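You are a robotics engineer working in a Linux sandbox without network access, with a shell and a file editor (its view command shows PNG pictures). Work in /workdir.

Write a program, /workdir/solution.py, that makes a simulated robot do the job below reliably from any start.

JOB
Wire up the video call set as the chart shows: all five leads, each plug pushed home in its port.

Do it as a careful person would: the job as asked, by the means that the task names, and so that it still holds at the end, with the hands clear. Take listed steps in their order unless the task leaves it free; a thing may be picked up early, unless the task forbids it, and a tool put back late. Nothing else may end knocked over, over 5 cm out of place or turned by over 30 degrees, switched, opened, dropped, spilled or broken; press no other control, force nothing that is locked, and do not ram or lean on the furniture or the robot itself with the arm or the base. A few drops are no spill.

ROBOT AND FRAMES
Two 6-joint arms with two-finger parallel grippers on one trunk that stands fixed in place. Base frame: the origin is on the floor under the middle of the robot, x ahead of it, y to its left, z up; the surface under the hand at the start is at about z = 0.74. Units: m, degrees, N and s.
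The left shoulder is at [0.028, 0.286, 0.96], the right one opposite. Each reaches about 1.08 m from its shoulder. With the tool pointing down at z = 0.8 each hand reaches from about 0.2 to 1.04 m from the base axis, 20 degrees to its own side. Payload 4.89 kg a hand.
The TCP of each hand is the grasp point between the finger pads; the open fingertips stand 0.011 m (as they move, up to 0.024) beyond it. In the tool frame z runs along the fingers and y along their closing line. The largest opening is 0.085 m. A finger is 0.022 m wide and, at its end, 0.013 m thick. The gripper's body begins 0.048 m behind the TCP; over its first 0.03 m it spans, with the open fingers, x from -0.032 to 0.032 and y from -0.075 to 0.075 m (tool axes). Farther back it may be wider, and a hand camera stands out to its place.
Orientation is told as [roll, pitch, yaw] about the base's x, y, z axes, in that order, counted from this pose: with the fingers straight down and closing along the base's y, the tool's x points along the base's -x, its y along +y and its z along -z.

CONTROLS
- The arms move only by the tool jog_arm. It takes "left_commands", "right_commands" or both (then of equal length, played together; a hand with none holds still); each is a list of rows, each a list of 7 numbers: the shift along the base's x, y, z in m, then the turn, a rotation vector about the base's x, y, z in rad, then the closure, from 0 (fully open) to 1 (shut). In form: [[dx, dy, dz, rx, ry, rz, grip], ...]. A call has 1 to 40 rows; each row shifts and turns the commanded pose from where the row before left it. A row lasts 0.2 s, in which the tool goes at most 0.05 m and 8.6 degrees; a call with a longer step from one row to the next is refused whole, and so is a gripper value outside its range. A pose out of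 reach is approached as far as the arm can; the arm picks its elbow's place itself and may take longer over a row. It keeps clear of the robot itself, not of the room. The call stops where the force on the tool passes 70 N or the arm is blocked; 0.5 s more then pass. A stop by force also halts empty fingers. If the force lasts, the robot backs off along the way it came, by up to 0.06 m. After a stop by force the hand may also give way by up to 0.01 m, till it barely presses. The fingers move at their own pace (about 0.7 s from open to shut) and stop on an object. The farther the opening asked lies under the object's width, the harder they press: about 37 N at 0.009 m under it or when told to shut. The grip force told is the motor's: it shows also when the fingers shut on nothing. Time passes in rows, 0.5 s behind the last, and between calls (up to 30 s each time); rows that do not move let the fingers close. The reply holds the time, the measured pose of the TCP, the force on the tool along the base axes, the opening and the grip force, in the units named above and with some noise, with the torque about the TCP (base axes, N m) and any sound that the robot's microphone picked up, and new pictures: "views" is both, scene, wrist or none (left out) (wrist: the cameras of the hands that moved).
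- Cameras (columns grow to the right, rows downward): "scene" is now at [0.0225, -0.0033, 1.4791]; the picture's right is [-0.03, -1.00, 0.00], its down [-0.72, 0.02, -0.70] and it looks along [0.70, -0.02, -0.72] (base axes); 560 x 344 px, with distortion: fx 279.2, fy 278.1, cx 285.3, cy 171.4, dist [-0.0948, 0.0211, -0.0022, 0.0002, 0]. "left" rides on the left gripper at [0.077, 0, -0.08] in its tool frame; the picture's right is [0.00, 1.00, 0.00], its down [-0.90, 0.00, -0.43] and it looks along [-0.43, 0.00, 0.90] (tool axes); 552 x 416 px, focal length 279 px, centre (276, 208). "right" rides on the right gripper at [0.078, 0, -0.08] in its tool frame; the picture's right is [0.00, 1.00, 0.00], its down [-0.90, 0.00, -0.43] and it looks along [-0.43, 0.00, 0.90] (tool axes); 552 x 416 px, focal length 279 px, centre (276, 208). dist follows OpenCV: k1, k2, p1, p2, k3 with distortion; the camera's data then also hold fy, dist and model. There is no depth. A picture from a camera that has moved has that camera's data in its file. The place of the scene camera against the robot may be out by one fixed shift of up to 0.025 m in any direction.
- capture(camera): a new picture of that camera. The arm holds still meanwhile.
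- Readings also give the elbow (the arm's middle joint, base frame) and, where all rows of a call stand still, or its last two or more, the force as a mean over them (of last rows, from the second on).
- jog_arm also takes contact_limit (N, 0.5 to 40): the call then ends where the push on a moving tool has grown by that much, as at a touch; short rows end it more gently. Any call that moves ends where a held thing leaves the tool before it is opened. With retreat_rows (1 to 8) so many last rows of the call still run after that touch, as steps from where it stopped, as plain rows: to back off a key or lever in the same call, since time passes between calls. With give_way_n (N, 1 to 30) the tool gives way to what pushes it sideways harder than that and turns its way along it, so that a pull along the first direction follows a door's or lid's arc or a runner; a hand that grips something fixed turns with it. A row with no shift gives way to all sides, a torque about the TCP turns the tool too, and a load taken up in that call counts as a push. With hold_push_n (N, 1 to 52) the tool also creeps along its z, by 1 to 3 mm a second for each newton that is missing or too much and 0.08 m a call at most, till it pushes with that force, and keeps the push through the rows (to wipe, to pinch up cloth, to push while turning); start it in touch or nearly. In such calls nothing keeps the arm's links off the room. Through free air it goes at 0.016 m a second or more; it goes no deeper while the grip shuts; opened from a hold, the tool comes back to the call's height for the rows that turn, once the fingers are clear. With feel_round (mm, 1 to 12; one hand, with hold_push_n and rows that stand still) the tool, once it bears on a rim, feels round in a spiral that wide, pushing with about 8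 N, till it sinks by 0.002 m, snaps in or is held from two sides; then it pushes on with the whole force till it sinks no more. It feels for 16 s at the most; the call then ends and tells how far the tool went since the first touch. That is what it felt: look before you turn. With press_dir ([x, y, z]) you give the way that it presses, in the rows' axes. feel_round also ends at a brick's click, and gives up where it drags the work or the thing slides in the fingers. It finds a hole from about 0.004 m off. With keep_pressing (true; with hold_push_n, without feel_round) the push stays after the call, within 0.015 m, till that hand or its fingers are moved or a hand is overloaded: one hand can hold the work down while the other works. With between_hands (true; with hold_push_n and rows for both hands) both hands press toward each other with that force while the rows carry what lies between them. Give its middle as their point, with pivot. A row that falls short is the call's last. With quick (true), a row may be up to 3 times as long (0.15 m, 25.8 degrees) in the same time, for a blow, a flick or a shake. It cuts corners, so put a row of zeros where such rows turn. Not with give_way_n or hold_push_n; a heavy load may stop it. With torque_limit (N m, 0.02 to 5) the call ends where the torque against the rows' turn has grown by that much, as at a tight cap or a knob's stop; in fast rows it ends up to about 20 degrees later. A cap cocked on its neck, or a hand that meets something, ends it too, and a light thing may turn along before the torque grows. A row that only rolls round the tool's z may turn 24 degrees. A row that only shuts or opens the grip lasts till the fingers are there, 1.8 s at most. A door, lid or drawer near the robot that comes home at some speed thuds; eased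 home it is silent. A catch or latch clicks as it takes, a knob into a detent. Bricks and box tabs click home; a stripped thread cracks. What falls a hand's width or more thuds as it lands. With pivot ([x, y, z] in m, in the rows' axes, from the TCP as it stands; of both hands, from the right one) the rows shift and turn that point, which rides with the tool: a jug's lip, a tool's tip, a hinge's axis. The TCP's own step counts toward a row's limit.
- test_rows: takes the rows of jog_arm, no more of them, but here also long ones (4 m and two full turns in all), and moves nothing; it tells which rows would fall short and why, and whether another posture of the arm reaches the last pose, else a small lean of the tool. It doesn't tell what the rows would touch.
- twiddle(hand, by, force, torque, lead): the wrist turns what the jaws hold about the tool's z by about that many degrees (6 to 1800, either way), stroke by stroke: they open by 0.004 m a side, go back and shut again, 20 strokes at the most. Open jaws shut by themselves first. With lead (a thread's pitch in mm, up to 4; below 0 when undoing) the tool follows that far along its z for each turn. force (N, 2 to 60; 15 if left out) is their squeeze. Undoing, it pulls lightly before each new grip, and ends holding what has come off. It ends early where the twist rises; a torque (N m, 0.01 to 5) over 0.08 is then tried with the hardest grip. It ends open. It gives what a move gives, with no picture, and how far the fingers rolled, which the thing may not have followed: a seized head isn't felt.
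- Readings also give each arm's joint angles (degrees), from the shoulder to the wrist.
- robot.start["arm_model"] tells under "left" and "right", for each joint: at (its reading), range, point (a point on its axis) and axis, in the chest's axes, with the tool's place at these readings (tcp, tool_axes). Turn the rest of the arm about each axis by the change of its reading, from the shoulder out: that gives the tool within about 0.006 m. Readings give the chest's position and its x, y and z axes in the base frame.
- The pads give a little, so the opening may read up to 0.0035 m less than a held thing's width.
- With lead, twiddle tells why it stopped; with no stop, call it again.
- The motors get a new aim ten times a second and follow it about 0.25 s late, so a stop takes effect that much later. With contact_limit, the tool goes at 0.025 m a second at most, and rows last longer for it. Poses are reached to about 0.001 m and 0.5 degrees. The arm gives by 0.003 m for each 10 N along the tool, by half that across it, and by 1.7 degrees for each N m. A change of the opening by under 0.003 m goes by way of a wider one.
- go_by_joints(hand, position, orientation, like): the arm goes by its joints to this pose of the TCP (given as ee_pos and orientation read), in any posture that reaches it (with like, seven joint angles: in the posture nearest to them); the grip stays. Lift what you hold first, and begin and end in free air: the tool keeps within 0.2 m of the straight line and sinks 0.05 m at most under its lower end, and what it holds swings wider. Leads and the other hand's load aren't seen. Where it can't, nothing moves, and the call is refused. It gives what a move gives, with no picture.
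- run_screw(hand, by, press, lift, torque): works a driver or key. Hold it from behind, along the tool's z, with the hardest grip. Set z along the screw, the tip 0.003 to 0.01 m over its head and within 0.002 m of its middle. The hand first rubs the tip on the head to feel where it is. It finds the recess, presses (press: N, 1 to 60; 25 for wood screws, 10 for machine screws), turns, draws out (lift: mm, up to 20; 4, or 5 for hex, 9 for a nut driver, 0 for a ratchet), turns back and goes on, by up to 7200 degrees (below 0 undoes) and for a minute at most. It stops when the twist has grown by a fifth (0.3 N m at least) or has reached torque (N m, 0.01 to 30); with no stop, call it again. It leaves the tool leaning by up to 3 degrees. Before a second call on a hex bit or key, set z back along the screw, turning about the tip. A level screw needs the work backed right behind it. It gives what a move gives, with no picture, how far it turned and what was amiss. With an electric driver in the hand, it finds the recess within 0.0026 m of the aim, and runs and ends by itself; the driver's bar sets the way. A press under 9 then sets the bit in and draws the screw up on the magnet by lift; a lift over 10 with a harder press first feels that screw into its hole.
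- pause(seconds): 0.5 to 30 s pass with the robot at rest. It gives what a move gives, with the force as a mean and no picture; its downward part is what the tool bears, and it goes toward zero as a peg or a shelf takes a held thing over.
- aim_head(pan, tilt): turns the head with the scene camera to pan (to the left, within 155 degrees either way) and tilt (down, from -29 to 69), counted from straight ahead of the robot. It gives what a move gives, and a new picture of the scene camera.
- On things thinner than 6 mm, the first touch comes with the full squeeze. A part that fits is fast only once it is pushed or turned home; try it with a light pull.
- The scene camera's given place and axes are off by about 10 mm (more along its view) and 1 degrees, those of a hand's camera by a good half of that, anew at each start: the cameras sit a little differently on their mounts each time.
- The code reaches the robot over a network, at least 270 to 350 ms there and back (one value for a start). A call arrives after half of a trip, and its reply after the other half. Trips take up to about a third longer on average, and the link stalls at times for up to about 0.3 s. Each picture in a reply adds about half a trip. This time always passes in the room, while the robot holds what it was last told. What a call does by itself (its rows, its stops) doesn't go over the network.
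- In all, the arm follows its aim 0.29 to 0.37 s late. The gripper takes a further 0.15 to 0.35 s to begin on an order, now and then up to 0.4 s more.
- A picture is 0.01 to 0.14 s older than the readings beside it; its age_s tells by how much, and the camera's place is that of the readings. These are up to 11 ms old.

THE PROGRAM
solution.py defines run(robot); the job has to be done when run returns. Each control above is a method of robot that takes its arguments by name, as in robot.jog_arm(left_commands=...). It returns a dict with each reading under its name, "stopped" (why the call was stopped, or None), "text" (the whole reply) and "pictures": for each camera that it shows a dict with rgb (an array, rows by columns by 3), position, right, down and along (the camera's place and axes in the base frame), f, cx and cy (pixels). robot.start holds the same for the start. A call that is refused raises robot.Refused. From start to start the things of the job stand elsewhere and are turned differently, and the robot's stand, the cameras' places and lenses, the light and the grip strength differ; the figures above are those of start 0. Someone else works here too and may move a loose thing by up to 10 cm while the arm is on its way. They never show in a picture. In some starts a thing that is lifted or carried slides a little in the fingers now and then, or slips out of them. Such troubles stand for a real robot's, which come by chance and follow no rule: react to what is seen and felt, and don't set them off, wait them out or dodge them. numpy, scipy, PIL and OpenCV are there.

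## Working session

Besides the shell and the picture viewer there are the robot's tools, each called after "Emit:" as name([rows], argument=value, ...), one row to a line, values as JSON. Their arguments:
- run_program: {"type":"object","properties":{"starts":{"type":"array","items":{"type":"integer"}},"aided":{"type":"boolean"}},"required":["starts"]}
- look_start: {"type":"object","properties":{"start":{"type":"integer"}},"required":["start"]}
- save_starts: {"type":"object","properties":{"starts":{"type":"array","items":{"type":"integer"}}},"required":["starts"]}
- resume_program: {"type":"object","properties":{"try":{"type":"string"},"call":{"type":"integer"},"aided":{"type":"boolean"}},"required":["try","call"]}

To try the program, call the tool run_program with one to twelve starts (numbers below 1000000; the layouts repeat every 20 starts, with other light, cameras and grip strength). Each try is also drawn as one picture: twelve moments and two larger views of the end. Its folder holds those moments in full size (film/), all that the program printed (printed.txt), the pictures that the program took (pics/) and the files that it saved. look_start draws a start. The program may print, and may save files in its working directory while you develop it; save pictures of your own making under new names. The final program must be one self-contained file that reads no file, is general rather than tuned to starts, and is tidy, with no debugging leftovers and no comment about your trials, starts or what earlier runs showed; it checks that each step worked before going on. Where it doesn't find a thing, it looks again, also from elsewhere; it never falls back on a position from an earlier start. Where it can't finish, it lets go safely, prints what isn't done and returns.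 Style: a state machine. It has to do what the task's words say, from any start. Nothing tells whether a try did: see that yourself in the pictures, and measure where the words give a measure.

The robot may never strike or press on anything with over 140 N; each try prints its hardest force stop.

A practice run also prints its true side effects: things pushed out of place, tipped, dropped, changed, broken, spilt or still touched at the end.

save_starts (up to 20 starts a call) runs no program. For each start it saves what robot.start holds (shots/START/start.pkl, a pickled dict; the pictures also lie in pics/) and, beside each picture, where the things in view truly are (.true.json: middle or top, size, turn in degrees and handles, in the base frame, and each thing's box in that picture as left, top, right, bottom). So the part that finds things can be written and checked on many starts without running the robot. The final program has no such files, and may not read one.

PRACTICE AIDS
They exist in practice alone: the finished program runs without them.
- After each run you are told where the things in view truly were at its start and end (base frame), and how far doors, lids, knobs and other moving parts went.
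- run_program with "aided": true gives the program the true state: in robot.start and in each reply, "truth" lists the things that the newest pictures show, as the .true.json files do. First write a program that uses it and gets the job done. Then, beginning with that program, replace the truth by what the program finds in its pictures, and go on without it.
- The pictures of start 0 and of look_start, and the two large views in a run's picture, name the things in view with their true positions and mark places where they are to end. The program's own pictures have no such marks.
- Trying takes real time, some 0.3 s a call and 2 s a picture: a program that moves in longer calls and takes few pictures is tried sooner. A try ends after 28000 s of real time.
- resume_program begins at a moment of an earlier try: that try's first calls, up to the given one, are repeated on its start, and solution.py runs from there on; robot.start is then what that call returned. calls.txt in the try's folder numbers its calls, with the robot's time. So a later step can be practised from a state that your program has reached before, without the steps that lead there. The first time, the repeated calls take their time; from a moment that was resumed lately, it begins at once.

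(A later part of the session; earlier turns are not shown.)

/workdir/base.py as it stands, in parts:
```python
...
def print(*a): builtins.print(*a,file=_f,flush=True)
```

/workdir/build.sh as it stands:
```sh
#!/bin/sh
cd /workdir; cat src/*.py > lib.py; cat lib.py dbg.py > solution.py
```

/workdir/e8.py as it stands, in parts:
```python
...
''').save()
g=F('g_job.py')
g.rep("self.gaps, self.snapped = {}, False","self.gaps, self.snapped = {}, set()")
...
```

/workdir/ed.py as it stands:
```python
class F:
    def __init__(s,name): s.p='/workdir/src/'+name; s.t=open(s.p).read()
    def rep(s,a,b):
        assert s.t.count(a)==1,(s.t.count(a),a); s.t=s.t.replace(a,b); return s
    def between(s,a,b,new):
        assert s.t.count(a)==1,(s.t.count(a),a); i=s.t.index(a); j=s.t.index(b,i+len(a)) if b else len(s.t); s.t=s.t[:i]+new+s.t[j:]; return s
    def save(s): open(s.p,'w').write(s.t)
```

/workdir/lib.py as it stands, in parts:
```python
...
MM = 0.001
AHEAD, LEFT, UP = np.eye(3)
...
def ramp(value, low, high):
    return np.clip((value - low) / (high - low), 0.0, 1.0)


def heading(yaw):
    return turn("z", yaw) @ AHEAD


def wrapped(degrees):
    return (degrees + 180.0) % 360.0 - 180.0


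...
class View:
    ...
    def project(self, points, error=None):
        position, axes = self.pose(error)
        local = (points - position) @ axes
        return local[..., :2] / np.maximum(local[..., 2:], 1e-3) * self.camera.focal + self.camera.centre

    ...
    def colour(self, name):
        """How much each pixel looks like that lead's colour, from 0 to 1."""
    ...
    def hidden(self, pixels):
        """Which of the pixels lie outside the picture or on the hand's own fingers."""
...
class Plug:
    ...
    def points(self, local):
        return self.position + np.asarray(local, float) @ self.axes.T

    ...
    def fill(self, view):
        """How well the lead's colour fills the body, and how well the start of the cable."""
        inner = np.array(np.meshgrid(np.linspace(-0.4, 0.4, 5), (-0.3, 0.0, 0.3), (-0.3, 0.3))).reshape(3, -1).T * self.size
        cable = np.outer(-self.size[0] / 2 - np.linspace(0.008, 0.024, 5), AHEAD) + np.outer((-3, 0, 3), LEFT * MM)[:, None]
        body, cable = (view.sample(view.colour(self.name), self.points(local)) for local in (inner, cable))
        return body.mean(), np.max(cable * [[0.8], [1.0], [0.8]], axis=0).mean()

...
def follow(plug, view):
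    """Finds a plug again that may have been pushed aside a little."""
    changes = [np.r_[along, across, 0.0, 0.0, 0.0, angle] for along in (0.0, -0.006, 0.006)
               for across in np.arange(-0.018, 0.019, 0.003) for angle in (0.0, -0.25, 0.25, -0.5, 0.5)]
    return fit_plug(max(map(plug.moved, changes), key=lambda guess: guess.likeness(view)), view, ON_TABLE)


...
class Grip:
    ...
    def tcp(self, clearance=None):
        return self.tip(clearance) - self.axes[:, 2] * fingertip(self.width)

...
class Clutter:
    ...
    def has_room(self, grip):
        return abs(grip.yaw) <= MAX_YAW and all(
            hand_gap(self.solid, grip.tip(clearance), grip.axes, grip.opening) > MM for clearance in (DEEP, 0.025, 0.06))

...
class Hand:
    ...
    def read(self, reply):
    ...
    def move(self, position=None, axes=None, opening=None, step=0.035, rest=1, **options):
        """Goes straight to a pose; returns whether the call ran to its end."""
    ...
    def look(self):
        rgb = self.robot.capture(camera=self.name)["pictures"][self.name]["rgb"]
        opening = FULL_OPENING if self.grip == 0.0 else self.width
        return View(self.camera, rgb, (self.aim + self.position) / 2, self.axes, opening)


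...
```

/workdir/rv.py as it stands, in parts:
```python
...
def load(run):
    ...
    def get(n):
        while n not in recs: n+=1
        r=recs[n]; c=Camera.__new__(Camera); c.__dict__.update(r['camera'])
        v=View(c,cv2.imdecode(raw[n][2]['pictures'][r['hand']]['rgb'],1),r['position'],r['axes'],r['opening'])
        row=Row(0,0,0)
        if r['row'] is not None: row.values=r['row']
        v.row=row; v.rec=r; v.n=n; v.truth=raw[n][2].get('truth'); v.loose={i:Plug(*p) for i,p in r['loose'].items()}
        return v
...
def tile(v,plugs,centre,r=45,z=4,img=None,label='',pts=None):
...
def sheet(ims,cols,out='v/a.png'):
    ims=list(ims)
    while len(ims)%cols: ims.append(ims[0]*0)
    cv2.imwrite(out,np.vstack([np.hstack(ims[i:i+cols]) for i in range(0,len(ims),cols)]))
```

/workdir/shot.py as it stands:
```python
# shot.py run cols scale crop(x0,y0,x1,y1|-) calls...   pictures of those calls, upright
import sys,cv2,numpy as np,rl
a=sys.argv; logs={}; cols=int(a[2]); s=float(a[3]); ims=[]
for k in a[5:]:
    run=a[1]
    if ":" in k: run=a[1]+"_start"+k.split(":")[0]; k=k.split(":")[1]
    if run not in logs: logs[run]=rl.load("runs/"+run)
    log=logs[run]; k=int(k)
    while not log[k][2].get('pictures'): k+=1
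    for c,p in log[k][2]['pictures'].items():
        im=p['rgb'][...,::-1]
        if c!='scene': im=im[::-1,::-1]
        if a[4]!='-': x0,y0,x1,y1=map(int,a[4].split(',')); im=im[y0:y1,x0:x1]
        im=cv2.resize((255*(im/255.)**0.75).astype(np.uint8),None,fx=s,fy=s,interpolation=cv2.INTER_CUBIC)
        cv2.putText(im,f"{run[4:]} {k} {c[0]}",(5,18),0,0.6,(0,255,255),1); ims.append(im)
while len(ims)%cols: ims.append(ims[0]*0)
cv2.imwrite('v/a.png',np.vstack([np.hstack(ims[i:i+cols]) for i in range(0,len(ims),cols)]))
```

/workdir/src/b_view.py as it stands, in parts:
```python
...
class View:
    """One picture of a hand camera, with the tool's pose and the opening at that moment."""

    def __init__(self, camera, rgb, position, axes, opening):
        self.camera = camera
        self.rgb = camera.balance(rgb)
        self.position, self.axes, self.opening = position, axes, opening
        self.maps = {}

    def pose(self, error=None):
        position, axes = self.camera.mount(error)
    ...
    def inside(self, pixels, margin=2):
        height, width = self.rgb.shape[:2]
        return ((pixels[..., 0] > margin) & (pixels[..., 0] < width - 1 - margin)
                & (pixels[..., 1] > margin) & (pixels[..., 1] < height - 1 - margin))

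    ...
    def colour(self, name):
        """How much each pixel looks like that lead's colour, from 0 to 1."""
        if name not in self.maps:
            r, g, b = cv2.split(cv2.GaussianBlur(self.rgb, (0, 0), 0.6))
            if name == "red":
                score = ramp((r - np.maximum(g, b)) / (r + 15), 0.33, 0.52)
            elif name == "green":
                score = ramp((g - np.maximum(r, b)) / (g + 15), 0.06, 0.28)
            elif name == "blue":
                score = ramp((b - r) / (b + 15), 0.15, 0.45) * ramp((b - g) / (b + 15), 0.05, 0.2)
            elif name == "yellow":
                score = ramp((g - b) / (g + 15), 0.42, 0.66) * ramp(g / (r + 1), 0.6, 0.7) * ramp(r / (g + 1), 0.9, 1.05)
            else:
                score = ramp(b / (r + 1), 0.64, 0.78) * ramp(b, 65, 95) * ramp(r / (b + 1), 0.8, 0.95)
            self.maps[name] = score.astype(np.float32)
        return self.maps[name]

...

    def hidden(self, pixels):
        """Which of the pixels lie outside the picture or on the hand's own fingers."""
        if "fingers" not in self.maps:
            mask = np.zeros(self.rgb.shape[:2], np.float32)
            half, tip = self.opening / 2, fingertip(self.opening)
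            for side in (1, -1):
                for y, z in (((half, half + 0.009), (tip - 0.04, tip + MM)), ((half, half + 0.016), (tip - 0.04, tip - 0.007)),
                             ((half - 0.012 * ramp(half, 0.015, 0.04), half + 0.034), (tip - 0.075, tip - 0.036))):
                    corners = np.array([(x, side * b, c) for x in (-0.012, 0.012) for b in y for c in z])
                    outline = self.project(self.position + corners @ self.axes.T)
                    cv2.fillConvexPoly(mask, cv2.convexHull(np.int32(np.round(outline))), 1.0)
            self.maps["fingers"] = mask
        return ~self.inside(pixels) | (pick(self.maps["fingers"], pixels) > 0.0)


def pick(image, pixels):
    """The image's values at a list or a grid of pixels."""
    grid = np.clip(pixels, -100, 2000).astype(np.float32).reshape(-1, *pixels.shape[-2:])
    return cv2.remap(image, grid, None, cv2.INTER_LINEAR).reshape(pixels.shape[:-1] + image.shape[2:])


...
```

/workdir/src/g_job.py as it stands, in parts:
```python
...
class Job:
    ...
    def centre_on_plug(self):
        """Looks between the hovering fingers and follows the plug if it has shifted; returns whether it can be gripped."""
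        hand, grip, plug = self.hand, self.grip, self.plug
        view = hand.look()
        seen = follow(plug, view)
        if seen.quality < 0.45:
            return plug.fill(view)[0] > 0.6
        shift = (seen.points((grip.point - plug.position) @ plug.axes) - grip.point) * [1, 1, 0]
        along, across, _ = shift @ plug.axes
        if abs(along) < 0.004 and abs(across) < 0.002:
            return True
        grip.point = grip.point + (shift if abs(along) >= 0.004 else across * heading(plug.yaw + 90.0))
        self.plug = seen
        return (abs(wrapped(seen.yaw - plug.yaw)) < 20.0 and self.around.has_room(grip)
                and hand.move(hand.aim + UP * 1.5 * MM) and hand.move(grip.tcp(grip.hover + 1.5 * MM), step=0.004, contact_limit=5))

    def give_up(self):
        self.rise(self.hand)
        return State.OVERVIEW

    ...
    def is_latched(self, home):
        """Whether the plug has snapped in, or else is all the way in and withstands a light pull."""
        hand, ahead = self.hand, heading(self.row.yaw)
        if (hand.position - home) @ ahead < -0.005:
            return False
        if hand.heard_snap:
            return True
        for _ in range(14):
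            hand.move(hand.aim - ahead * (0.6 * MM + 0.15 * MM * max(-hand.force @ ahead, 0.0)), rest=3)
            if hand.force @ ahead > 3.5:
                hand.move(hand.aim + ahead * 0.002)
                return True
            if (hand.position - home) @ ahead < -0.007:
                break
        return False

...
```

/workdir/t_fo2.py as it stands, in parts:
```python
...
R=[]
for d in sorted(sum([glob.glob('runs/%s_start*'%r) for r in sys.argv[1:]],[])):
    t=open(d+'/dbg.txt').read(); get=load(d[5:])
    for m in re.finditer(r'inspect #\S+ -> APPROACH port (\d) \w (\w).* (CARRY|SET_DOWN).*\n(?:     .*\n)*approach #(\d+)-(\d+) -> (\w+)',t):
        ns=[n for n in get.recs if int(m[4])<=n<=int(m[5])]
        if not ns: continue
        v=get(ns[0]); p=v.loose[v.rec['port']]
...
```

```bash
cd /workdir && cat > t_fo3.py <<'EOF'
from rv import *
import re,glob,sys
R=[];ims=[]
for d in sorted(sum([glob.glob('runs/%s_start*'%r) for r in sys.argv[1:]],[])):
    t=open(d+'/dbg.txt').read(); get=load(d[5:]); k=0
    for m in re.finditer(r'inspect #\S+ -> APPROACH port (\d) \w (\w).* (CARRY|SET_DOWN).*\n(?:     .*\n)*approach #(\d+)-(\d+) -> (\w+)',t):
        ns=[n for n in get.recs if int(m[4])<=n<=int(m[5])]
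        if not ns: continue
        v=get(ns[0]); p=v.loose[v.rec['port']]
        if p.name!='white': continue
        k+=1
        if k>4: break
        r,g,b=cv2.split(cv2.GaussianBlur(v.rgb,(0,0),0.6)); v.hidden(np.zeros((1,2)))
        v.maps['white']=(ramp(b/(r+1),0.54,0.64)*ramp(b,30,45)*ramp(r/(b+1),0.8,0.95)*(1-v.maps['fingers'])).astype(np.float32)
        q=follow(p,v); dd=(q.position-p.position)@p.axes*1e3
        R.append(np.r_[dd[:2],wrapped(q.yaw-p.yaw),q.quality*100,p.fill(v)[0]*100])
        if q.quality<0.6 or abs(dd[0])>3 or abs(dd[1])>2 or abs(R[-1][2])>6:
            print(d[5:],v.n,R[-1]); ims+=[tile(v,[p,q],v.project(p.position),r=60,z=2,label='%s %d'%(d[5:].replace('_start',':'),v.n)),tile(v,[p,q],v.project(p.position),r=60,z=2,img=v.colour('white'))]
R=np.array(R); print(len(R),np.percentile(R,[0,5,50,95,100],axis=0)); sheet(ims[:24],6)
EOF
python3 t_fo3.py 019 020
```

```text
019_start20 31 [ 3.5 -0.1  0.8 84.8 99.4]
019_start21 66 [  4.1  -0.9   0.1  90.9 100. ]
019_start24 136 [ 3.3  1.5  1.5 65.9 89.4]
019_start24 154 [ 3.3 -0.9 -0.1 89.1 99.4]
019_start25 32 [ 4.4  0.5  0.6 84.8 98.9]
019_start25 50 [  3.9   0.2   0.3  80.4 100. ]
019_start27 69 [  4.7   1.4  -1.3  76.9 100. ]
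019_start31 34 [ 3.7 10.7  9.6 93.1 11.8]
019_start32 31 [ 3.7 -0.6 -0.3 80.4 93.2]
020_start20 31 [ 3.2 -0.4  0.9 86.4 98.5]
020_start20 49 [  4.2   0.8  -0.1  86.4 100. ]
020_start21 66 [  4.3  -0.4   0.2  88.6 100. ]
020_start22 188 [ 2.4  0.9  0.7 45.1 83.6]
020_start22 198 [ 6.4 -0.4 -0.3 27.3 95.2]
020_start24 31 [  3.4  -0.2   0.1  88.6 100. ]
020_start24 83 [ 5.8 -1.1  0.4 76.1 99.8]
020_start26 31 [  4.8   0.1  -0.6  84.8 100. ]
020_start26 43 [  6.2   0.7  -0.9  78.7 100. ]
020_start26 53 [  6.2  -1.   -1.2  76.  100. ]
020_start26 70 [ 3.1 -1.  -1.4 80.4 96.3]
020_start30 230 [  3.7   0.2   0.5  88.1 100. ]
020_start31 34 [ 5.5  0.1 -0.9 80.4 99.9]
020_start31 54 [ 3.7 -2.  -0.9 81.1 99.8]
020_start35 49 [  4.1  -0.1  -1.6  80.  100. ]
020_start38 84 [ 3.2 -0.6  0.1 87.  95.3]
020_start40 31 [ 3.1  1.2  1.2 76.1 99.8]
020_start40 53 [ 7.8  0.8  2.4 70.6 99.3]
020_start41 66 [ 4.2  0.2  0.1 84.1 99.4]
020_start41 149 [ 4.4 -0.7 -1.4 81.4 97.8]
020_start41 171 [ 9.2 -0.1 -5.9 76.1 92.7]
62 [[ -2.9  -2.   -5.9  27.3  11.8]
 [ -1.2  -1.1  -1.4  65.9  89.5]
 [  2.7   0.2   0.1  86.3  99.8]
 [  6.2   1.4   1.3  99.8 100. ]
 [  9.2  10.7   9.6 100.  100. ]]
```

View /workdir/v/a.png

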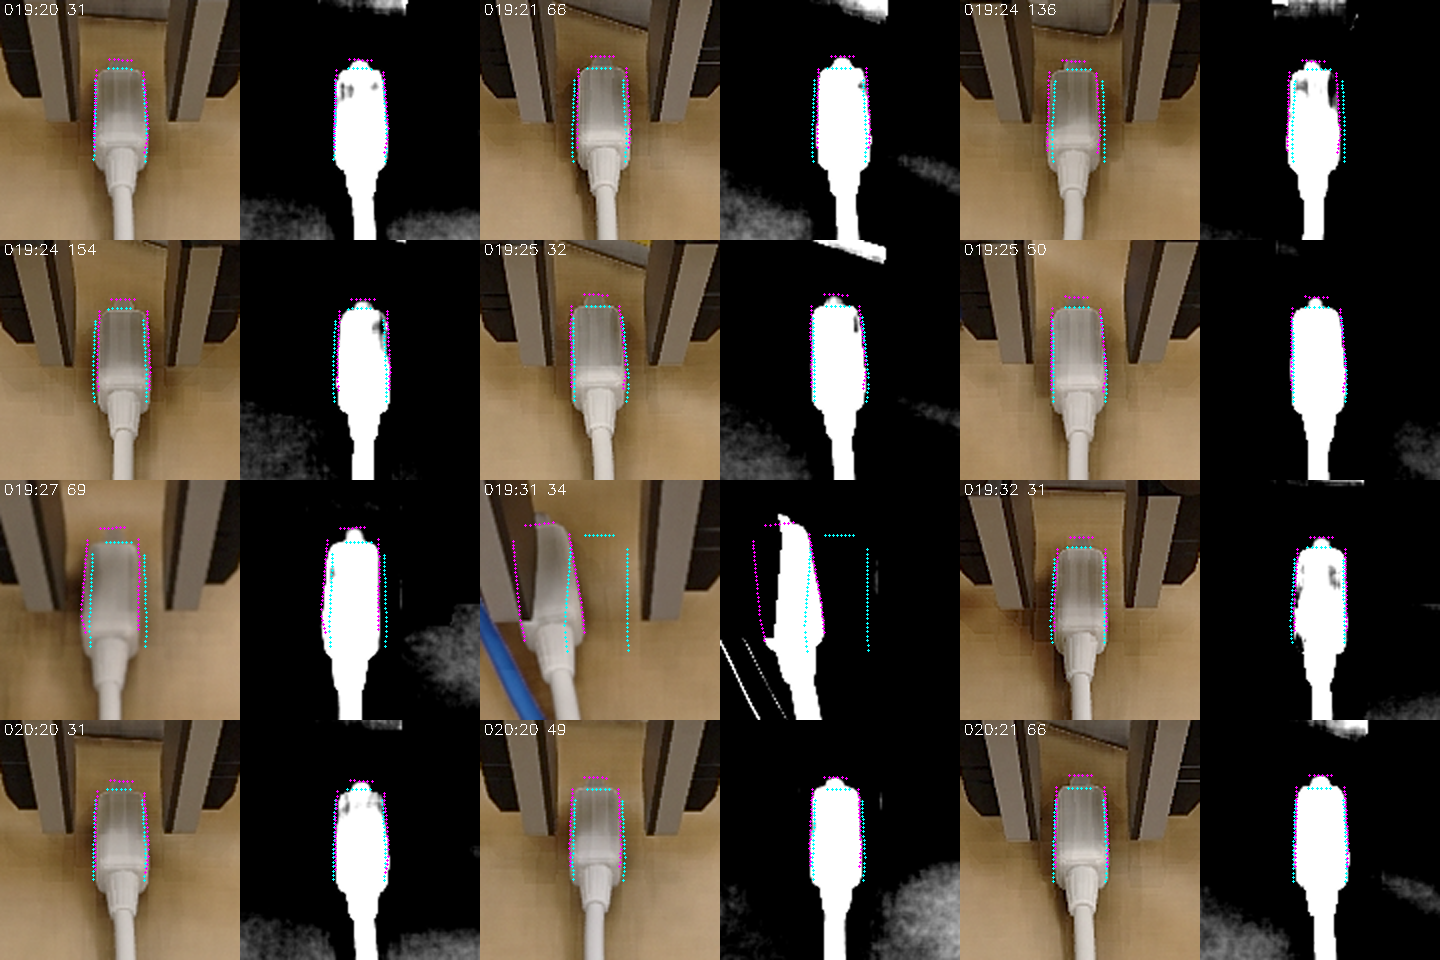

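```bash
cd /workdir && python3 - <<'EOF'
from ed import F
b=F('b_view.py')
b.rep('''    """One picture of a hand camera, with the tool's pose and the opening at that moment."""
''','''    """One picture of a hand camera, with the tool's pose and the opening at that moment. In the hand's own shade,
    white takes on some of the wood's colour."""
''')
b.rep('''        self.maps = {}
''','''        self.is_shaded = False
        self.maps = {}
''')
b.rep('''            else:
                score = ramp(b / (r + 1), 0.64, 0.78)''','''            elif self.is_shaded:
                score = ramp(b / (r + 1), 0.54, 0.64) * ramp(b, 30, 45) * ramp(r / (b + 1), 0.8, 0.95) * (1 - self.fingers())
            else:
                score = ramp(b / (r + 1), 0.64, 0.78)''')
b.rep('''    def hidden(self, pixels):
        """Which of the pixels lie outside the picture or on the hand's own fingers."""
''','''    def fingers(self):
        """A mask of the hand's own fingers."""
''')
b.rep('''        return ~self.inside(pixels) | (pick(self.maps["fingers"], pixels) > 0.0)''','''        return self.maps["fingers"]

    def hidden(self, pixels):
        """Which of the pixels lie outside the picture or on the fingers."""
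        return ~self.inside(pixels) | (pick(self.fingers(), pixels) > 0.0)''')
b.save()
g=F('g_job.py')
g.between('''        view = hand.look()
        seen = follow(plug, view)''','''    def give_up(self):''','''        view = hand.look()
        view.is_shaded = True
        seen = follow(plug, view)
        if seen.quality < 0.6:
            return plug.fill(view)[0] > 0.25
        along, across, _ = (seen.points((grip.point - plug.position) @ plug.axes) - grip.point) @ plug.axes
        if not -0.005 < along < 0.010 or abs(wrapped(seen.yaw - plug.yaw)) > 20.0:
            return False
        if abs(across) < 0.002:
            return True
        grip.point = grip.point + across * heading(plug.yaw + 90.0)
        return ((abs(across) < 0.005 or self.around.has_room(grip)) and hand.move(hand.aim + UP * 1.5 * MM)
                and hand.move(grip.tcp(grip.hover + 1.5 * MM), step=0.004, contact_limit=5))

''')
g.rep('''        if (hand.position - home) @ ahead < -0.005:
            return False
        if hand.heard_snap:
            return True
''','''        if hand.heard_snap or (hand.position - home) @ ahead < -0.005:
            return hand.heard_snap
''')
g.save()
EOF
./build.sh
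cat > t_fo3.py <<'EOF'
from rv import *
import re,glob,sys
R=[];ims=[]
for d in sorted(sum([glob.glob('runs/%s_start*'%r) for r in sys.argv[1:]],[])):
    t=open(d+'/dbg.txt').read(); get=load(d[5:]); k=0
    for m in re.finditer(r'inspect #\S+ -> APPROACH port (\d) \w (\w).* (CARRY|SET_DOWN).*\n(?:     .*\n)*approach #(\d+)-(\d+) -> (\w+)',t):
        ns=[n for n in get.recs if int(m[4])<=n<=int(m[5])]
        if not ns: continue
        v=get(ns[0]); p=v.loose[v.rec['port']]
        k+=p.name=='white'
        if k>6 and p.name=='white': continue
        v.is_shaded=True
        q=follow(p,v); dd=(q.position-p.position)@p.axes*1e3
        R.append(np.r_[dd[:2],wrapped(q.yaw-p.yaw),q.quality*100,p.fill(v)[0]*100])
        if q.quality<0.6 or not -4<dd[0]<(8 if p.name=='white' else 4) or abs(dd[1])>3 or abs(R[-1][2])>8:
            print(d[5:],v.n,p.name,R[-1]); ims+=[tile(v,[p,q],v.project(p.position),r=60,z=2,label='%s %d'%(d[5:].replace('_start',':'),v.n))]
R=np.array(R); print(len(R),np.percentile(R,[0,5,50,95,100],axis=0)); sheet(ims[:30],6)
EOF
python3 t_fo3.py 019 020
```

```text
019_start20 70 yellow [  0.6 -12.6   0.8  81.4  18. ]
019_start20 85 yellow [-1.  14.2  3.8 95.5  1. ]
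019_start20 147 yellow [ 7.   9.2 14.4 88.2 51.6]
019_start20 162 yellow [ 6.  -0.   0.   0.  70.6]
019_start20 185 yellow [ 6.3  4.2  1.7 97.7 66.4]
019_start20 258 green [  4.5  -0.7  -0.  100.   98.2]
019_start20 314 red [ 3.  15.6 11.7 92.1 29. ]
019_start20 334 red [ -0.   18.  -14.3   0.    0. ]
019_start21 157 yellow [ -0.5  -2.7 -57.3  44.7  85.3]
019_start27 32 yellow [ 6.8 -0.1 -1.  55.9 88.1]
019_start29 129 yellow [ 3.   3.8 -6.7 90.4 67.5]
019_start30 106 red [ 0.9  7.8  1.  93.9 66.7]
019_start30 121 red [ 4.6  7.7  2.7 74.5 63.5]
019_start30 245 yellow [ 7.4  0.4  0.9 66.7 90.6]
019_start31 34 white [ 3.7 10.7  9.6 93.1 11.8]
019_start32 163 yellow [ 8.7  0.7  0.3 52.6 75.2]
020_start20 71 yellow [-0.1 -3.2  1.7 91.8 85. ]
020_start21 157 yellow [ 2.3  3.5 21.3 23.3 87.6]
020_start21 171 yellow [ 8.5 -0.6 -0.6 55.9 93.1]
020_start22 142 yellow [-0.2 -1.3  0.4 50.8 69.6]
020_start22 188 white [ 2.4  0.9  0.7 45.1 83.6]
020_start22 198 white [ 6.4 -0.4 -0.3 27.3 95.2]
020_start24 365 yellow [ 4.3  1.8  1.6 63.2 97.1]
020_start31 199 yellow [ 4.2  0.5 -1.2 65.6 96.2]
020_start36 141 yellow [ 4.2 -0.1 -0.9 61.  97.5]
020_start36 160 yellow [ 9.3 -0.3 -0.4 56.1 93.4]
020_start38 140 yellow [ 4.7 -1.2 -1.8 54.4 87.6]
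020_start38 178 yellow [ 8.8 -1.2 -0.9 55.9 66.8]
020_start40 84 white [ 5.3 -2.   2.3 56.8 80.3]
020_start40 96 white [ 5.1  0.5  0.9 59.6 92.2]
020_start40 666 yellow [ -6.    9.  -28.5   0.    3.2]
020_start40 679 yellow [-6.  18.  14.3  0.   0.8]
020_start41 171 white [ 9.2 -0.1 -5.9 76.1 92.7]
286 [[ -6.  -12.6 -57.3   0.    0. ]
 [ -1.2  -1.2  -1.3  56.3  69.8]
 [  0.8   0.1  -0.1  90.2 100. ]
 [  5.7   1.7   1.5 100.  100. ]
 [  9.3  18.   21.3 100.  100. ]]
```

View /workdir/v/a.png

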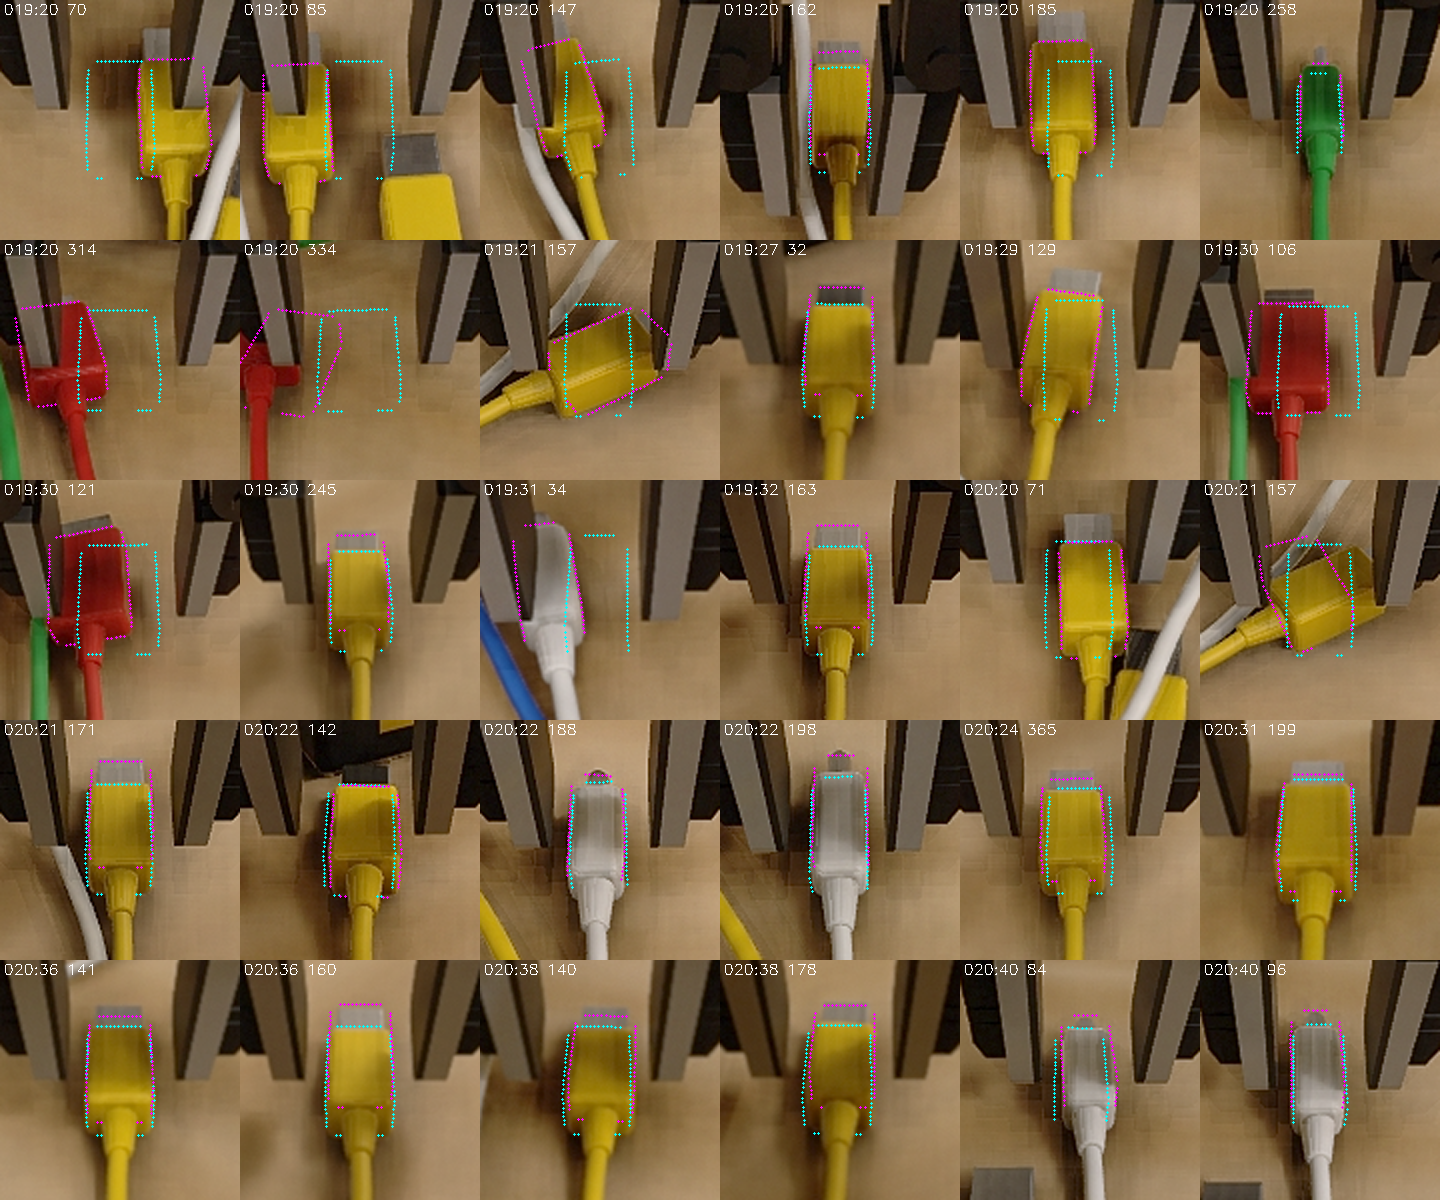

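```bash
cd /workdir && sed -i 's/if not -0.005 < along < 0.010/if not -0.005 < along < 0.012/' src/g_job.py && ./build.sh && python3 sum.py 020_start40 | cut -c1-200 | awk '/#6[0-9][0-9] /,/#7[2-9][0-9] /' | head -24; for s in 20 30 35 21 31 38 41; do python3 sum.py 020_start$s | cut -c1-260; done; python3 shot.py 020 3 0.8 - 40:658 40:661 40:666 40:671 40:673 40:679
```

```text
      grasp #604-607>CARRY w15.3 g36 | carry #608-610>INSERT w14.9 g36 | #611 [-22 -100 55. ] F [3.7 -0.4 -0.2] w14.9 r 11 LIM | #615 [-17 -99 57] F [-3.1 -2. 0.6] w14.9 the right tool went since the 
  #638 p6 y[-138 -144] y6 q0.99 try 1 CARRY tilt 8 yaw 6 shift -2 clr 4.5 entry [4. -20.] 
      grasp #648-651>CARRY w14.7 g36 | carry #652-652>SET_DOWN w0.0 g29 | set_down #653-654
  #659 p6 y[-120 -155] y12 q0.97 try 1 CARRY tilt 8 yaw 12 shift -2 clr 4.5 entry [4. -20.] 
      approach #662-667
  #672 p6 y[-129 -122] y31 q1.00 try 2 CARRY tilt 8 yaw 31 shift -2 clr 4.5 entry [0. -24.] 
      approach #675-680
  #685 p9 w[-141 -301] y-62 q0.97 try 1 CARRY tilt 15 yaw -62 shift -2  
      approach #687-690
  #695 p9 w[-140 -301] y-61 q0.97 try 2 CARRY tilt 8 yaw -61 shift -2 clr 4.5 entry [-12. -16.] 
      approach #697-702
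  ok: 6
  #725 p9 w[-142 -295] y-63 q0.97 try 3 SET_DOWN tilt 0 yaw -63 shift 0  
== 020_start20 [864.5 -68.4 739.6 -0. ] (cpu 16.0)
  ok: 9 7
  #64 p6 y[-132 -159] y22 q0.74 try 1 SET_DOWN tilt 0 yaw 22 shift 6 clr 4.5 entry [-4. 20.] 
      grasp #74-77>SET_DOWN w15.1 g42 | set_down #78-83
  ok: 8 6s 5 4 0 2 3 1se
      final_check #237-258>FINISH | 10 gaps 
== 020_start30 [814.7 -118.2 739.9 0. ] (cpu 17.4)
  ok: 4 5 0 2
  #97 p3 r[-120 227] y3 q0.93 try 1 CARRY tilt 8 yaw 3 shift -2 clr 4.5 entry [0. -24.] 
      #107 [-124 225. 37] F [0. 0.6 -0.1] w0.0 r 3 LEFT | grasp #105-108>SET_DOWN w0.0 g22 | set_down #109-111
  ok: 3se 1 6
  #173 p8 y[-158 -259] y-44 q1.05 try 1 CARRY tilt 15 yaw -44 shift -2  
      grasp #178-179>CARRY w15.3 g28 | carry #180-180>SET_DOWN w0.0 g22 | set_down #181-182
  ok: 8se 9 7
      final_check #243-264>FINISH | 10 gaps 
== 020_start35 [813.7 -68.2 740. 0.1] (cpu 15.4)
  ok: 9 7 4 5se
  #102 p0 g[-33 224] y-20 q1.05 try 1 SET_DOWN tilt 15 yaw -20 shift 0  
      grasp #107-108>SET_DOWN w11.0 g31 | set_down #109-114
  ok: 3 1 0 2
      reseat #193-195>INSERT | #196 [-22 160 44] F [-1.4 0.3 -0.4] w10.8 heard: snap r 7 LIM | insert #196-196>RELEASE at [0.7 0.1 -0.2] | 1 gaps 2:5.6
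  ok: 6
  #222 p8 y[-99 -317] y-21 q1.02 try 1 CARRY tilt 15 yaw -21 shift -2  
      grasp #227-228>CARRY w14.9 g31 | #229 [-106 -314. 69] F [-0.1 0.3 -1.1] w0.2 r 6 LEFT | carry #229-229>SET_DOWN w0.2 g25 | set_down #230-231
  ok: 8se
      final_check #257-278>FINISH | 10 gaps 
== 020_start21 [814.5 32.1 739.8 0.2] (cpu 14.5)
  ok: 0 2 9 7 5 4 6
  #151 p8 y[-178 -292] y21 q0.84 try 1 CARRY tilt 8 yaw 22 shift -2 clr 4.5 entry [4. -20.] 
      #158 [-182 -293 37] F [-0.7 0.1 1.2] w22.7 r 4 LIM | grasp #158-160 w22.7 g0
  ok: 8se
      reseat #197-199>INSERT | #200 [-22 -240. 43] F [-1.4 0.6 -0.8] w15.2 heard: snap r 7 LIM | insert #200-200>RELEASE at [-1.2 0.1 0.3] | 1 gaps 8:5.0
  ok: 3s 1
      final_check #247-268>FINISH | 10 gaps 
== 020_start31 [663.2 -118.3 739.9 -0.1] (cpu 17.1)
  ok: 9s 7 3 1 0 2 4 5 6s 8
      final_check #219-240>FINISH | 10 gaps 
== 020_start38 [813.7 -68.1 739.8 -0.2] (cpu 15.2)
  ok: 0 2 9 7f 5 4 6
      reseat #163-165>INSERT | #166 [-21 -99 44] F [0. 0.4 0.2] w15.0 heard: snap r 5 LIM | insert #166-166>RELEASE at [0.4 0.7 0. ] | 1 gaps 6:1.7
  ok: 8
      reseat #201-203>INSERT | #204 [-23 -239 43] F [-0.3 -1.4 -0.2] w14.9 heard: snap r 7 LIM | insert #204-204>RELEASE at [-1.1 0.1 -1.1] | 1 gaps 8:5.2
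  ok: 3 1se
      final_check #251-272>FINISH | 10 gaps 4:1.2
== 020_start41 [814.2 31.8 739.8 0. ] (cpu 15.2)
  ok: 0 2
  #62 p9 w[-43 -154] y30 q1.05 try 1 CARRY tilt 15 yaw 31 shift -2  
      grasp #69-70>CARRY w12.1 g40 | carry #71-73>INSERT w12.1 g39 | #74 [-27 -299 52. ] F [-1.8 1. 0.4] w12.1 heard: snap r 11 LIM | #76 [-27. -297 51] F [-8.5 -1.9 -1.6] w12.1 the right tool went since the first touch: [0.0007, 0.0031, 0.0009] | #77 [-54 -29
  ok: 6se
  #111 p9 w[-66 -237] y-8 q1.05 try 1 SET_DOWN tilt 0 yaw -8 shift -0  
      grasp #116-117>SET_DOWN w12.3 g40 | set_down #118-123
  ok: 8 9 7se 5 4 3s 1
      final_check #261-282>FINISH | 10 gaps 
```

View /workdir/v/a.png

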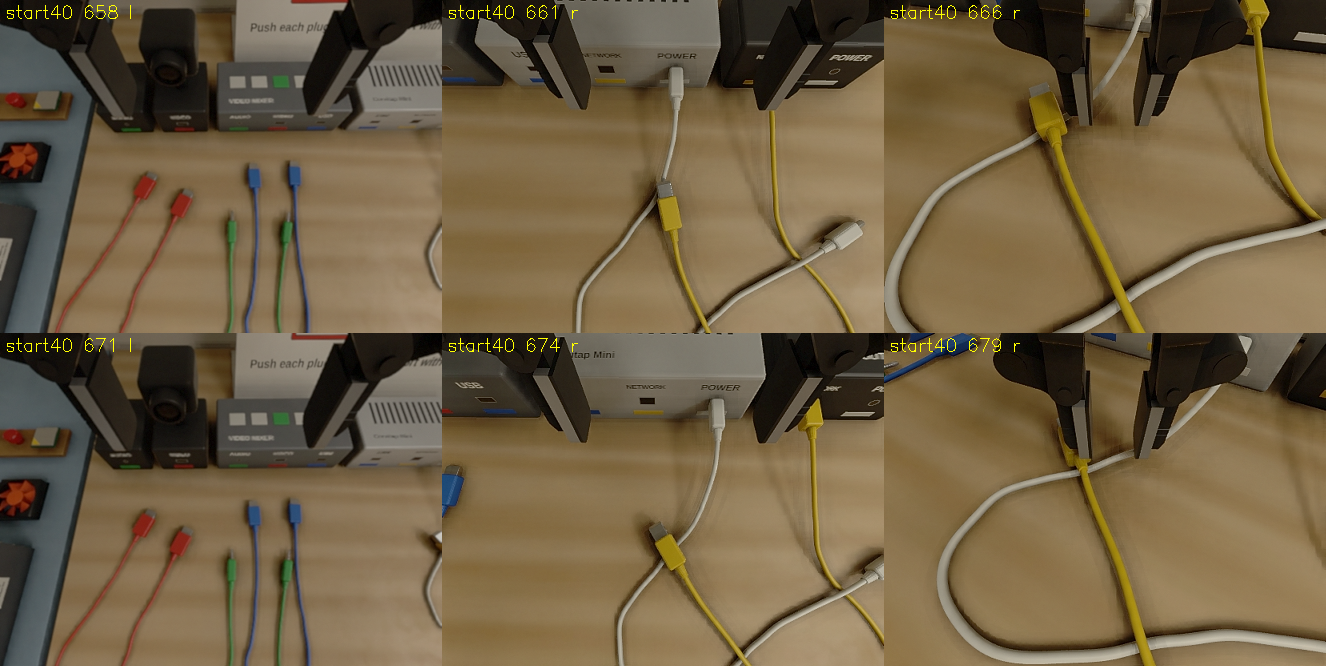

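```bash
cd /workdir && grep -A8 "^carry #71-73" runs/020_start41/dbg.txt | cut -c1-250; for s in 35 21 38 36 24 22 26; do grep -B7 "^reseat" runs/020_start$s/dbg.txt | grep -v "^release\|^approach\|^grasp" | cut -c1-150; done; cat calls.py
```

```text
carry #71-73 -> INSERT w12.1 g39 
     #74 [-27.7 -299.8 52. ] F [-1.8 1. 0.4] w12.1 heard: snap stopped in row 11 (right hand): the force on the tool changed by as much as was asked; the
     #76 [-27. -297.2 51.8] F [-8.5 -1.9 -1.6] w12.1 the right tool went since the first touch: [0.0007, 0.0031, 0.0009]
     #77 [-54.3 -299.3 53.5] F [-0.3 0.4 0.5] w12.1 heard: pop
insert #74-77 -> SET_DOWN at [-32.6 0.9 2.5] 
     #80 [-112.7 -233.3 27. ] F [-0.7 0.3 1.2] w12.1 stopped in row 13 (right hand): the force on the tool changed by as much as was asked; the
set_down #78-84 -> OVERVIEW 
overview #85-88 -> INSPECT seated 02 | 1 r[-127 339] y-12 q1.05; 3 r[-139 281] y-12 q1.05; 4 b[-84 38] y14 q1.03; 5 b[-70 -20] y13 q0.95; 6 y[-216 -248] y7 q0.92; 7 w[-89 -115] y29 q1.05; 8 y[-177 -292] y21 q0.97; 9 w[-92 -236] y14 q1.05 
inspect #89-91 -> APPROACH port 6 r y[-215 -247] y6 q0.88 try 1 CARRY tilt 8 yaw 6 shift -2 clr 4.5 entry [-8. 20.] 
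carry #178-180 -> INSERT w11.1 g31 
     #181 [-25.6 160.2 52.6] F [-1.5 0.4 0.8] w10.8 stopped in row 13 (left hand): the force on the tool changed by as much as was asked; the 
insert #181-184 -> RELEASE at [-3.7 0.2 1.3] 
   gap 2 #187-192 5.6
reseat #193-195 -> INSERT 
inspect #165-166 -> APPROACH port 8 r y[-177 -293] y-38 q1.05 try 2 CARRY tilt 8 yaw -37 shift -2 clr 4.5 entry [-12. -16.] 
carry #178-180 -> INSERT w14.9 g40 
insert #181-188 -> RELEASE at [2.6 -0.1 0.4] 
   gap 8 #191-196 5.0
reseat #197-199 -> INSERT 
inspect #135-137 -> APPROACH port 6 r y[-158 -211] y12 q1.00 try 1 CARRY tilt 15 yaw 12 shift -2 clr 1.0 
carry #145-147 -> INSERT w15.0 g22 
insert #148-154 -> RELEASE at [5.2 0.5 -0.8] 
   gap 6 #157-162 1.7
reseat #163-165 -> INSERT 
--
inspect #174-175 -> APPROACH port 8 r y[-128 -288] y-29 q1.00 try 1 CARRY tilt 15 yaw -29 shift -2 clr 1.0 
carry #183-185 -> INSERT w15.2 g21 
insert #186-192 -> RELEASE at [5.1 -0.4 0.5] 
   gap 8 #195-200 5.2
reseat #201-203 -> INSERT 
inspect #156-157 -> APPROACH port 8 r y[-186 -261] y-52 q1.05 try 1 CARRY tilt 15 yaw -52 shift -2 clr 1.0 
carry #165-167 -> INSERT w15.2 g24 
insert #168-172 -> RELEASE at [5.3 -0.5 0.9] 
   gap 8 #175-180 5.0
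reseat #181-183 -> INSERT 
   gap 4 #436-437 -0.1
   gap 5 #438-440 0.6
   gap 6 #441-442 0.8
   gap 7 #443-444 0.6
   gap 8 #445-446 0.3
   gap 9 #447-452 2.1
final_check #427-452 -> RESEAT 
reseat #453-455 -> INSERT 
inspect #761-762 -> APPROACH port 9 r w[-153 -293] y-59 q0.79 try 1 CARRY tilt 15 yaw -59 shift -2 clr 1.0 
carry #768-770 -> INSERT w12.0 g21 
insert #771-777 -> RELEASE at [3.5 1.5 -0.2] 
   gap 9 #780-785 5.0
reseat #786-788 -> INSERT 
   gap 4 #483-484 0.4
   gap 5 #485-487 0.2
   gap 6 #488-489 0.3
   gap 7 #490-491 0.2
   gap 8 #492-493 -0.3
   gap 9 #494-499 3.8
final_check #474-499 -> RESEAT 
reseat #500-502 -> INSERT 
     #503 [-21.5 -300.1 42.4] F [-1.4 -0.3 0.8] w12.1 stopped in row 6 (right hand): the force on the tool changed by as much as was asked; the 
insert #503-508 -> RELEASE at [1.5 1. -1.5] 
   gap 9 #512-513 -0.7
reseat #514-516 -> INSERT 
     #517 [-23.7 -300.6 46.6] F [-1.5 0.6 1.2] w12.0 stopped in row 4 (right hand): the force on the tool changed by as much as was asked; the 
insert #517-521 -> RELEASE at [0. 0.7 1.1] 
   gap 9 #525-526 -0.8
reseat #527-529 -> INSERT 
# calls.py run a b : readings of calls a..b in the row's frame
import sys
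from rv import *
get=load(sys.argv[1]); a,b=int(sys.argv[2]),int(sys.argv[3]); row=get(max(get.recs)).row
for n in range(a,b+1):
    name,kw,rep=get.raw[n]
    if name!='jog_arm': print(n,name,kw); continue
    h='left' if 'left_commands' in kw else 'right'; rows=np.array(kw[h+'_commands'])
    print(n,h[0],len(rows),'d',rows[:,:3].sum(0)*1e3,'g%.2f'%rows[-1,6],'at',row.from_base(rep[h+'_ee_pos'])*1e3,'o',np.round(rep[h+'_orientation']),'F',np.array(rep[h+'_contact_force']),'w%.1f'%(rep[h+'_gripper_width']*1e3),'g%.0f'%rep[h+'_finger_force'],(rep['stopped'] or '')[:30],[l for l in rep['text'].split('\n') if 'heard' in l] or '')
```

```bash
cd /workdir && grep -n "port 9\|gap 9\|^insert\|heard\|first touch" runs/020_start26/dbg.txt | cut -c1-170 | sed -n '1,60p' | grep -v "SET_DOWN tilt\|PULL_CLEAR"; sed -n '/^final_check #474/,$p' runs/020_start26/dbg.txt | cut -c1-170 | head -30
```

```text
3:inspect #27-28 -> APPROACH port 9 r w[-169 -152] y-2 q1.02 try 1 CARRY tilt 15 yaw -2 shift -2 clr 1.0 
6:inspect #37-38 -> APPROACH port 9 r w[-169 -152] y-2 q1.02 try 2 CARRY tilt 8 yaw -2 shift -2 clr 4.5 entry [0. -20.] 
14:inspect #66-67 -> APPROACH port 9 r w[-164 -152] y0 q1.02 try 1 CARRY tilt 15 yaw 0 shift -2 clr 1.0 
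17:inspect #76-77 -> APPROACH port 9 r w[-162 -153] y0 q1.03 try 2 CARRY tilt 8 yaw 0 shift -2 clr 4.5 entry [0. -20.] 
30:     #119 [-19.9 -99.2 50.5] F [-4.1 -2.3 1.8] w14.7 heard: snap stopped in row 15 (right hand): the force on the tool changed by as much as was asked; the
31:insert #119-119 -> RELEASE at [0.2 0.8 -0.1] 
38:     #136 [-21.4 -241. 50.9] F [-1.3 1.9 -0.9] w14.8 heard: snap stopped in row 15 (right hand): the force on the tool changed by as much as was asked; the
39:insert #136-136 -> RELEASE at [-0.1 0.1 -0.1] 
42:inspect #143-144 -> APPROACH port 9 r w[-152 -153] y0 q1.03 try 1 CARRY tilt 15 yaw 0 shift -2 clr 1.0 
45:inspect #153-154 -> APPROACH port 9 r w[-156 -152] y0 q1.04 try 2 CARRY tilt 8 yaw 0 shift -2 clr 4.5 entry [0. -20.] 
54:inspect #183-184 -> APPROACH port 9 r w[-146 -155] y1 q1.03 try 1 CARRY tilt 15 yaw 1 shift -2 clr 1.0 
57:inspect #193-194 -> APPROACH port 9 r w[-146 -152] y1 q1.03 try 2 CARRY tilt 8 yaw 1 shift -2 clr 4.5 entry [0. -20.] 
66:inspect #223-224 -> APPROACH port 9 r w[-140 -153] y1 q1.03 try 1 CARRY tilt 15 yaw 1 shift -2 clr 1.0 
69:inspect #233-234 -> APPROACH port 9 r w[-138 -152] y1 q1.03 try 2 CARRY tilt 8 yaw 1 shift -2 clr 4.5 entry [0. -20.] 
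73:     #249 [-26.9 -300.2 53.8] F [-3.5 2.8 0.3] w11.8 heard: snap stopped in row 11 (right hand): the force on the tool changed by as much as was asked; the
74:     #251 [-25.9 -297.1 54.2] F [-1.7 0.8 1.2] w11.8 the right tool went since the first touch: [0.0009, 0.0033, 0.0011] stopped in row 3 (right hand): it sank and bea
76:insert #249-252 -> SET_DOWN at [-11.8 4.2 0.7] 
86:     #280 [-23. -161.2 51.4] F [-0.7 0.2 -1.7] w11.9 heard: snap stopped in row 14 (right hand): the force on the tool changed by as much as was asked; the
87:insert #280-280 -> RELEASE at [-0.5 -0.7 -0. ] 
94:     #304 [-19.8 -38.9 51. ] F [-16.2 -2.1 2.3] w16.9 heard: snap
95:insert #304-304 -> RELEASE at [2.5 1.1 -1.4] 
102:     #329 [-23.6 38.4 52.7] F [-1.5 0.1 0. ] w16.8 heard: snap stopped in row 13 (left hand): the force on the tool changed by as much as was asked; the 
103:insert #329-329 -> RELEASE at [-0.7 -1.8 0.3] 
110:     #353 [-26.5 99.1 51.9] F [0.6 0. -0.5] w19.9 heard: snap stopped in row 13 (left hand): the force on the tool changed by as much as was asked; the 
111:insert #353-353 -> RELEASE at [-2.7 -1. -0.3] 
118:     #377 [-23.3 243.8 51. ] F [-0.5 -2.7 1.9] w19.8 heard: snap stopped in row 13 (left hand): the force on the tool changed by as much as was asked; the 
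119:insert #377-377 -> RELEASE at [-0.8 -0.5 -0.6] 
126:     #401 [-21.7 325.8 50.5] F [-0.6 -3. -1.9] w10.9 heard: snap stopped in row 16 (left hand): the force on the tool changed by as much as was asked; the 
127:insert #401-401 -> RELEASE at [0. -1. -0.9] 
134:     #425 [-20.6 161.2 52.5] F [0. 0. -1.9] w11.0 heard: snap stopped in row 15 (left hand): the force on the tool changed by as much as was asked; the 
135:insert #425-425 -> RELEASE at [0.9 0.9 0.3] 
137:   gap 9 #464-469 3.8
149:   gap 9 #494-499 3.8
153:insert #503-508 -> RELEASE at [1.5 1. -1.5] 
154:   gap 9 #512-513 -0.7
158:insert #517-521 -> RELEASE at [0. 0.7 1.1] 
159:   gap 9 #525-526 -0.8
163:insert #530-536 -> RELEASE at [0. 0.2 -0.9] 
164:   gap 9 #540-541 -0.5
176:   gap 9 #566-567 -0.4
final_check #474-499 -> RESEAT 
reseat #500-502 -> INSERT 
     #503 [-21.5 -300.1 42.4] F [-1.4 -0.3 0.8] w12.1 stopped in row 6 (right hand): the force on the tool changed by as much as was asked; the 
insert #503-508 -> RELEASE at [1.5 1. -1.5] 
   gap 9 #512-513 -0.7
release #509-513 -> RESEAT 
reseat #514-516 -> INSERT 
     #517 [-23.7 -300.6 46.6] F [-1.5 0.6 1.2] w12.0 stopped in row 4 (right hand): the force on the tool changed by as much as was asked; the 
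insert #517-521 -> RELEASE at [0. 0.7 1.1] 
   gap 9 #525-526 -0.8
release #522-526 -> RESEAT 
reseat #527-529 -> INSERT 
     #530 [-23.7 -301.1 43.1] F [-1.2 4.3 -0.1] w12.1 stopped in row 4 (right hand): the force on the tool changed by as much as was asked; the 
insert #530-536 -> RELEASE at [0. 0.2 -0.9] 
   gap 9 #540-541 -0.5
release #537-541 -> OVERVIEW 
overview #542-545 -> FINAL_CHECK seated 0123456789 | 
   gap 0 #546-547 0.5
   gap 1 #548-549 0.1
   gap 2 #550-551 -0.8
   gap 3 #552-554 -0.5
   gap 4 #555-556 0.4
   gap 5 #557-559 0.2
   gap 6 #560-561 0.3
   gap 7 #562-563 0.1
   gap 8 #564-565 -0.1
   gap 9 #566-567 -0.4
final_check #546-567 -> FINISH 
finish #568-569 -> 
```

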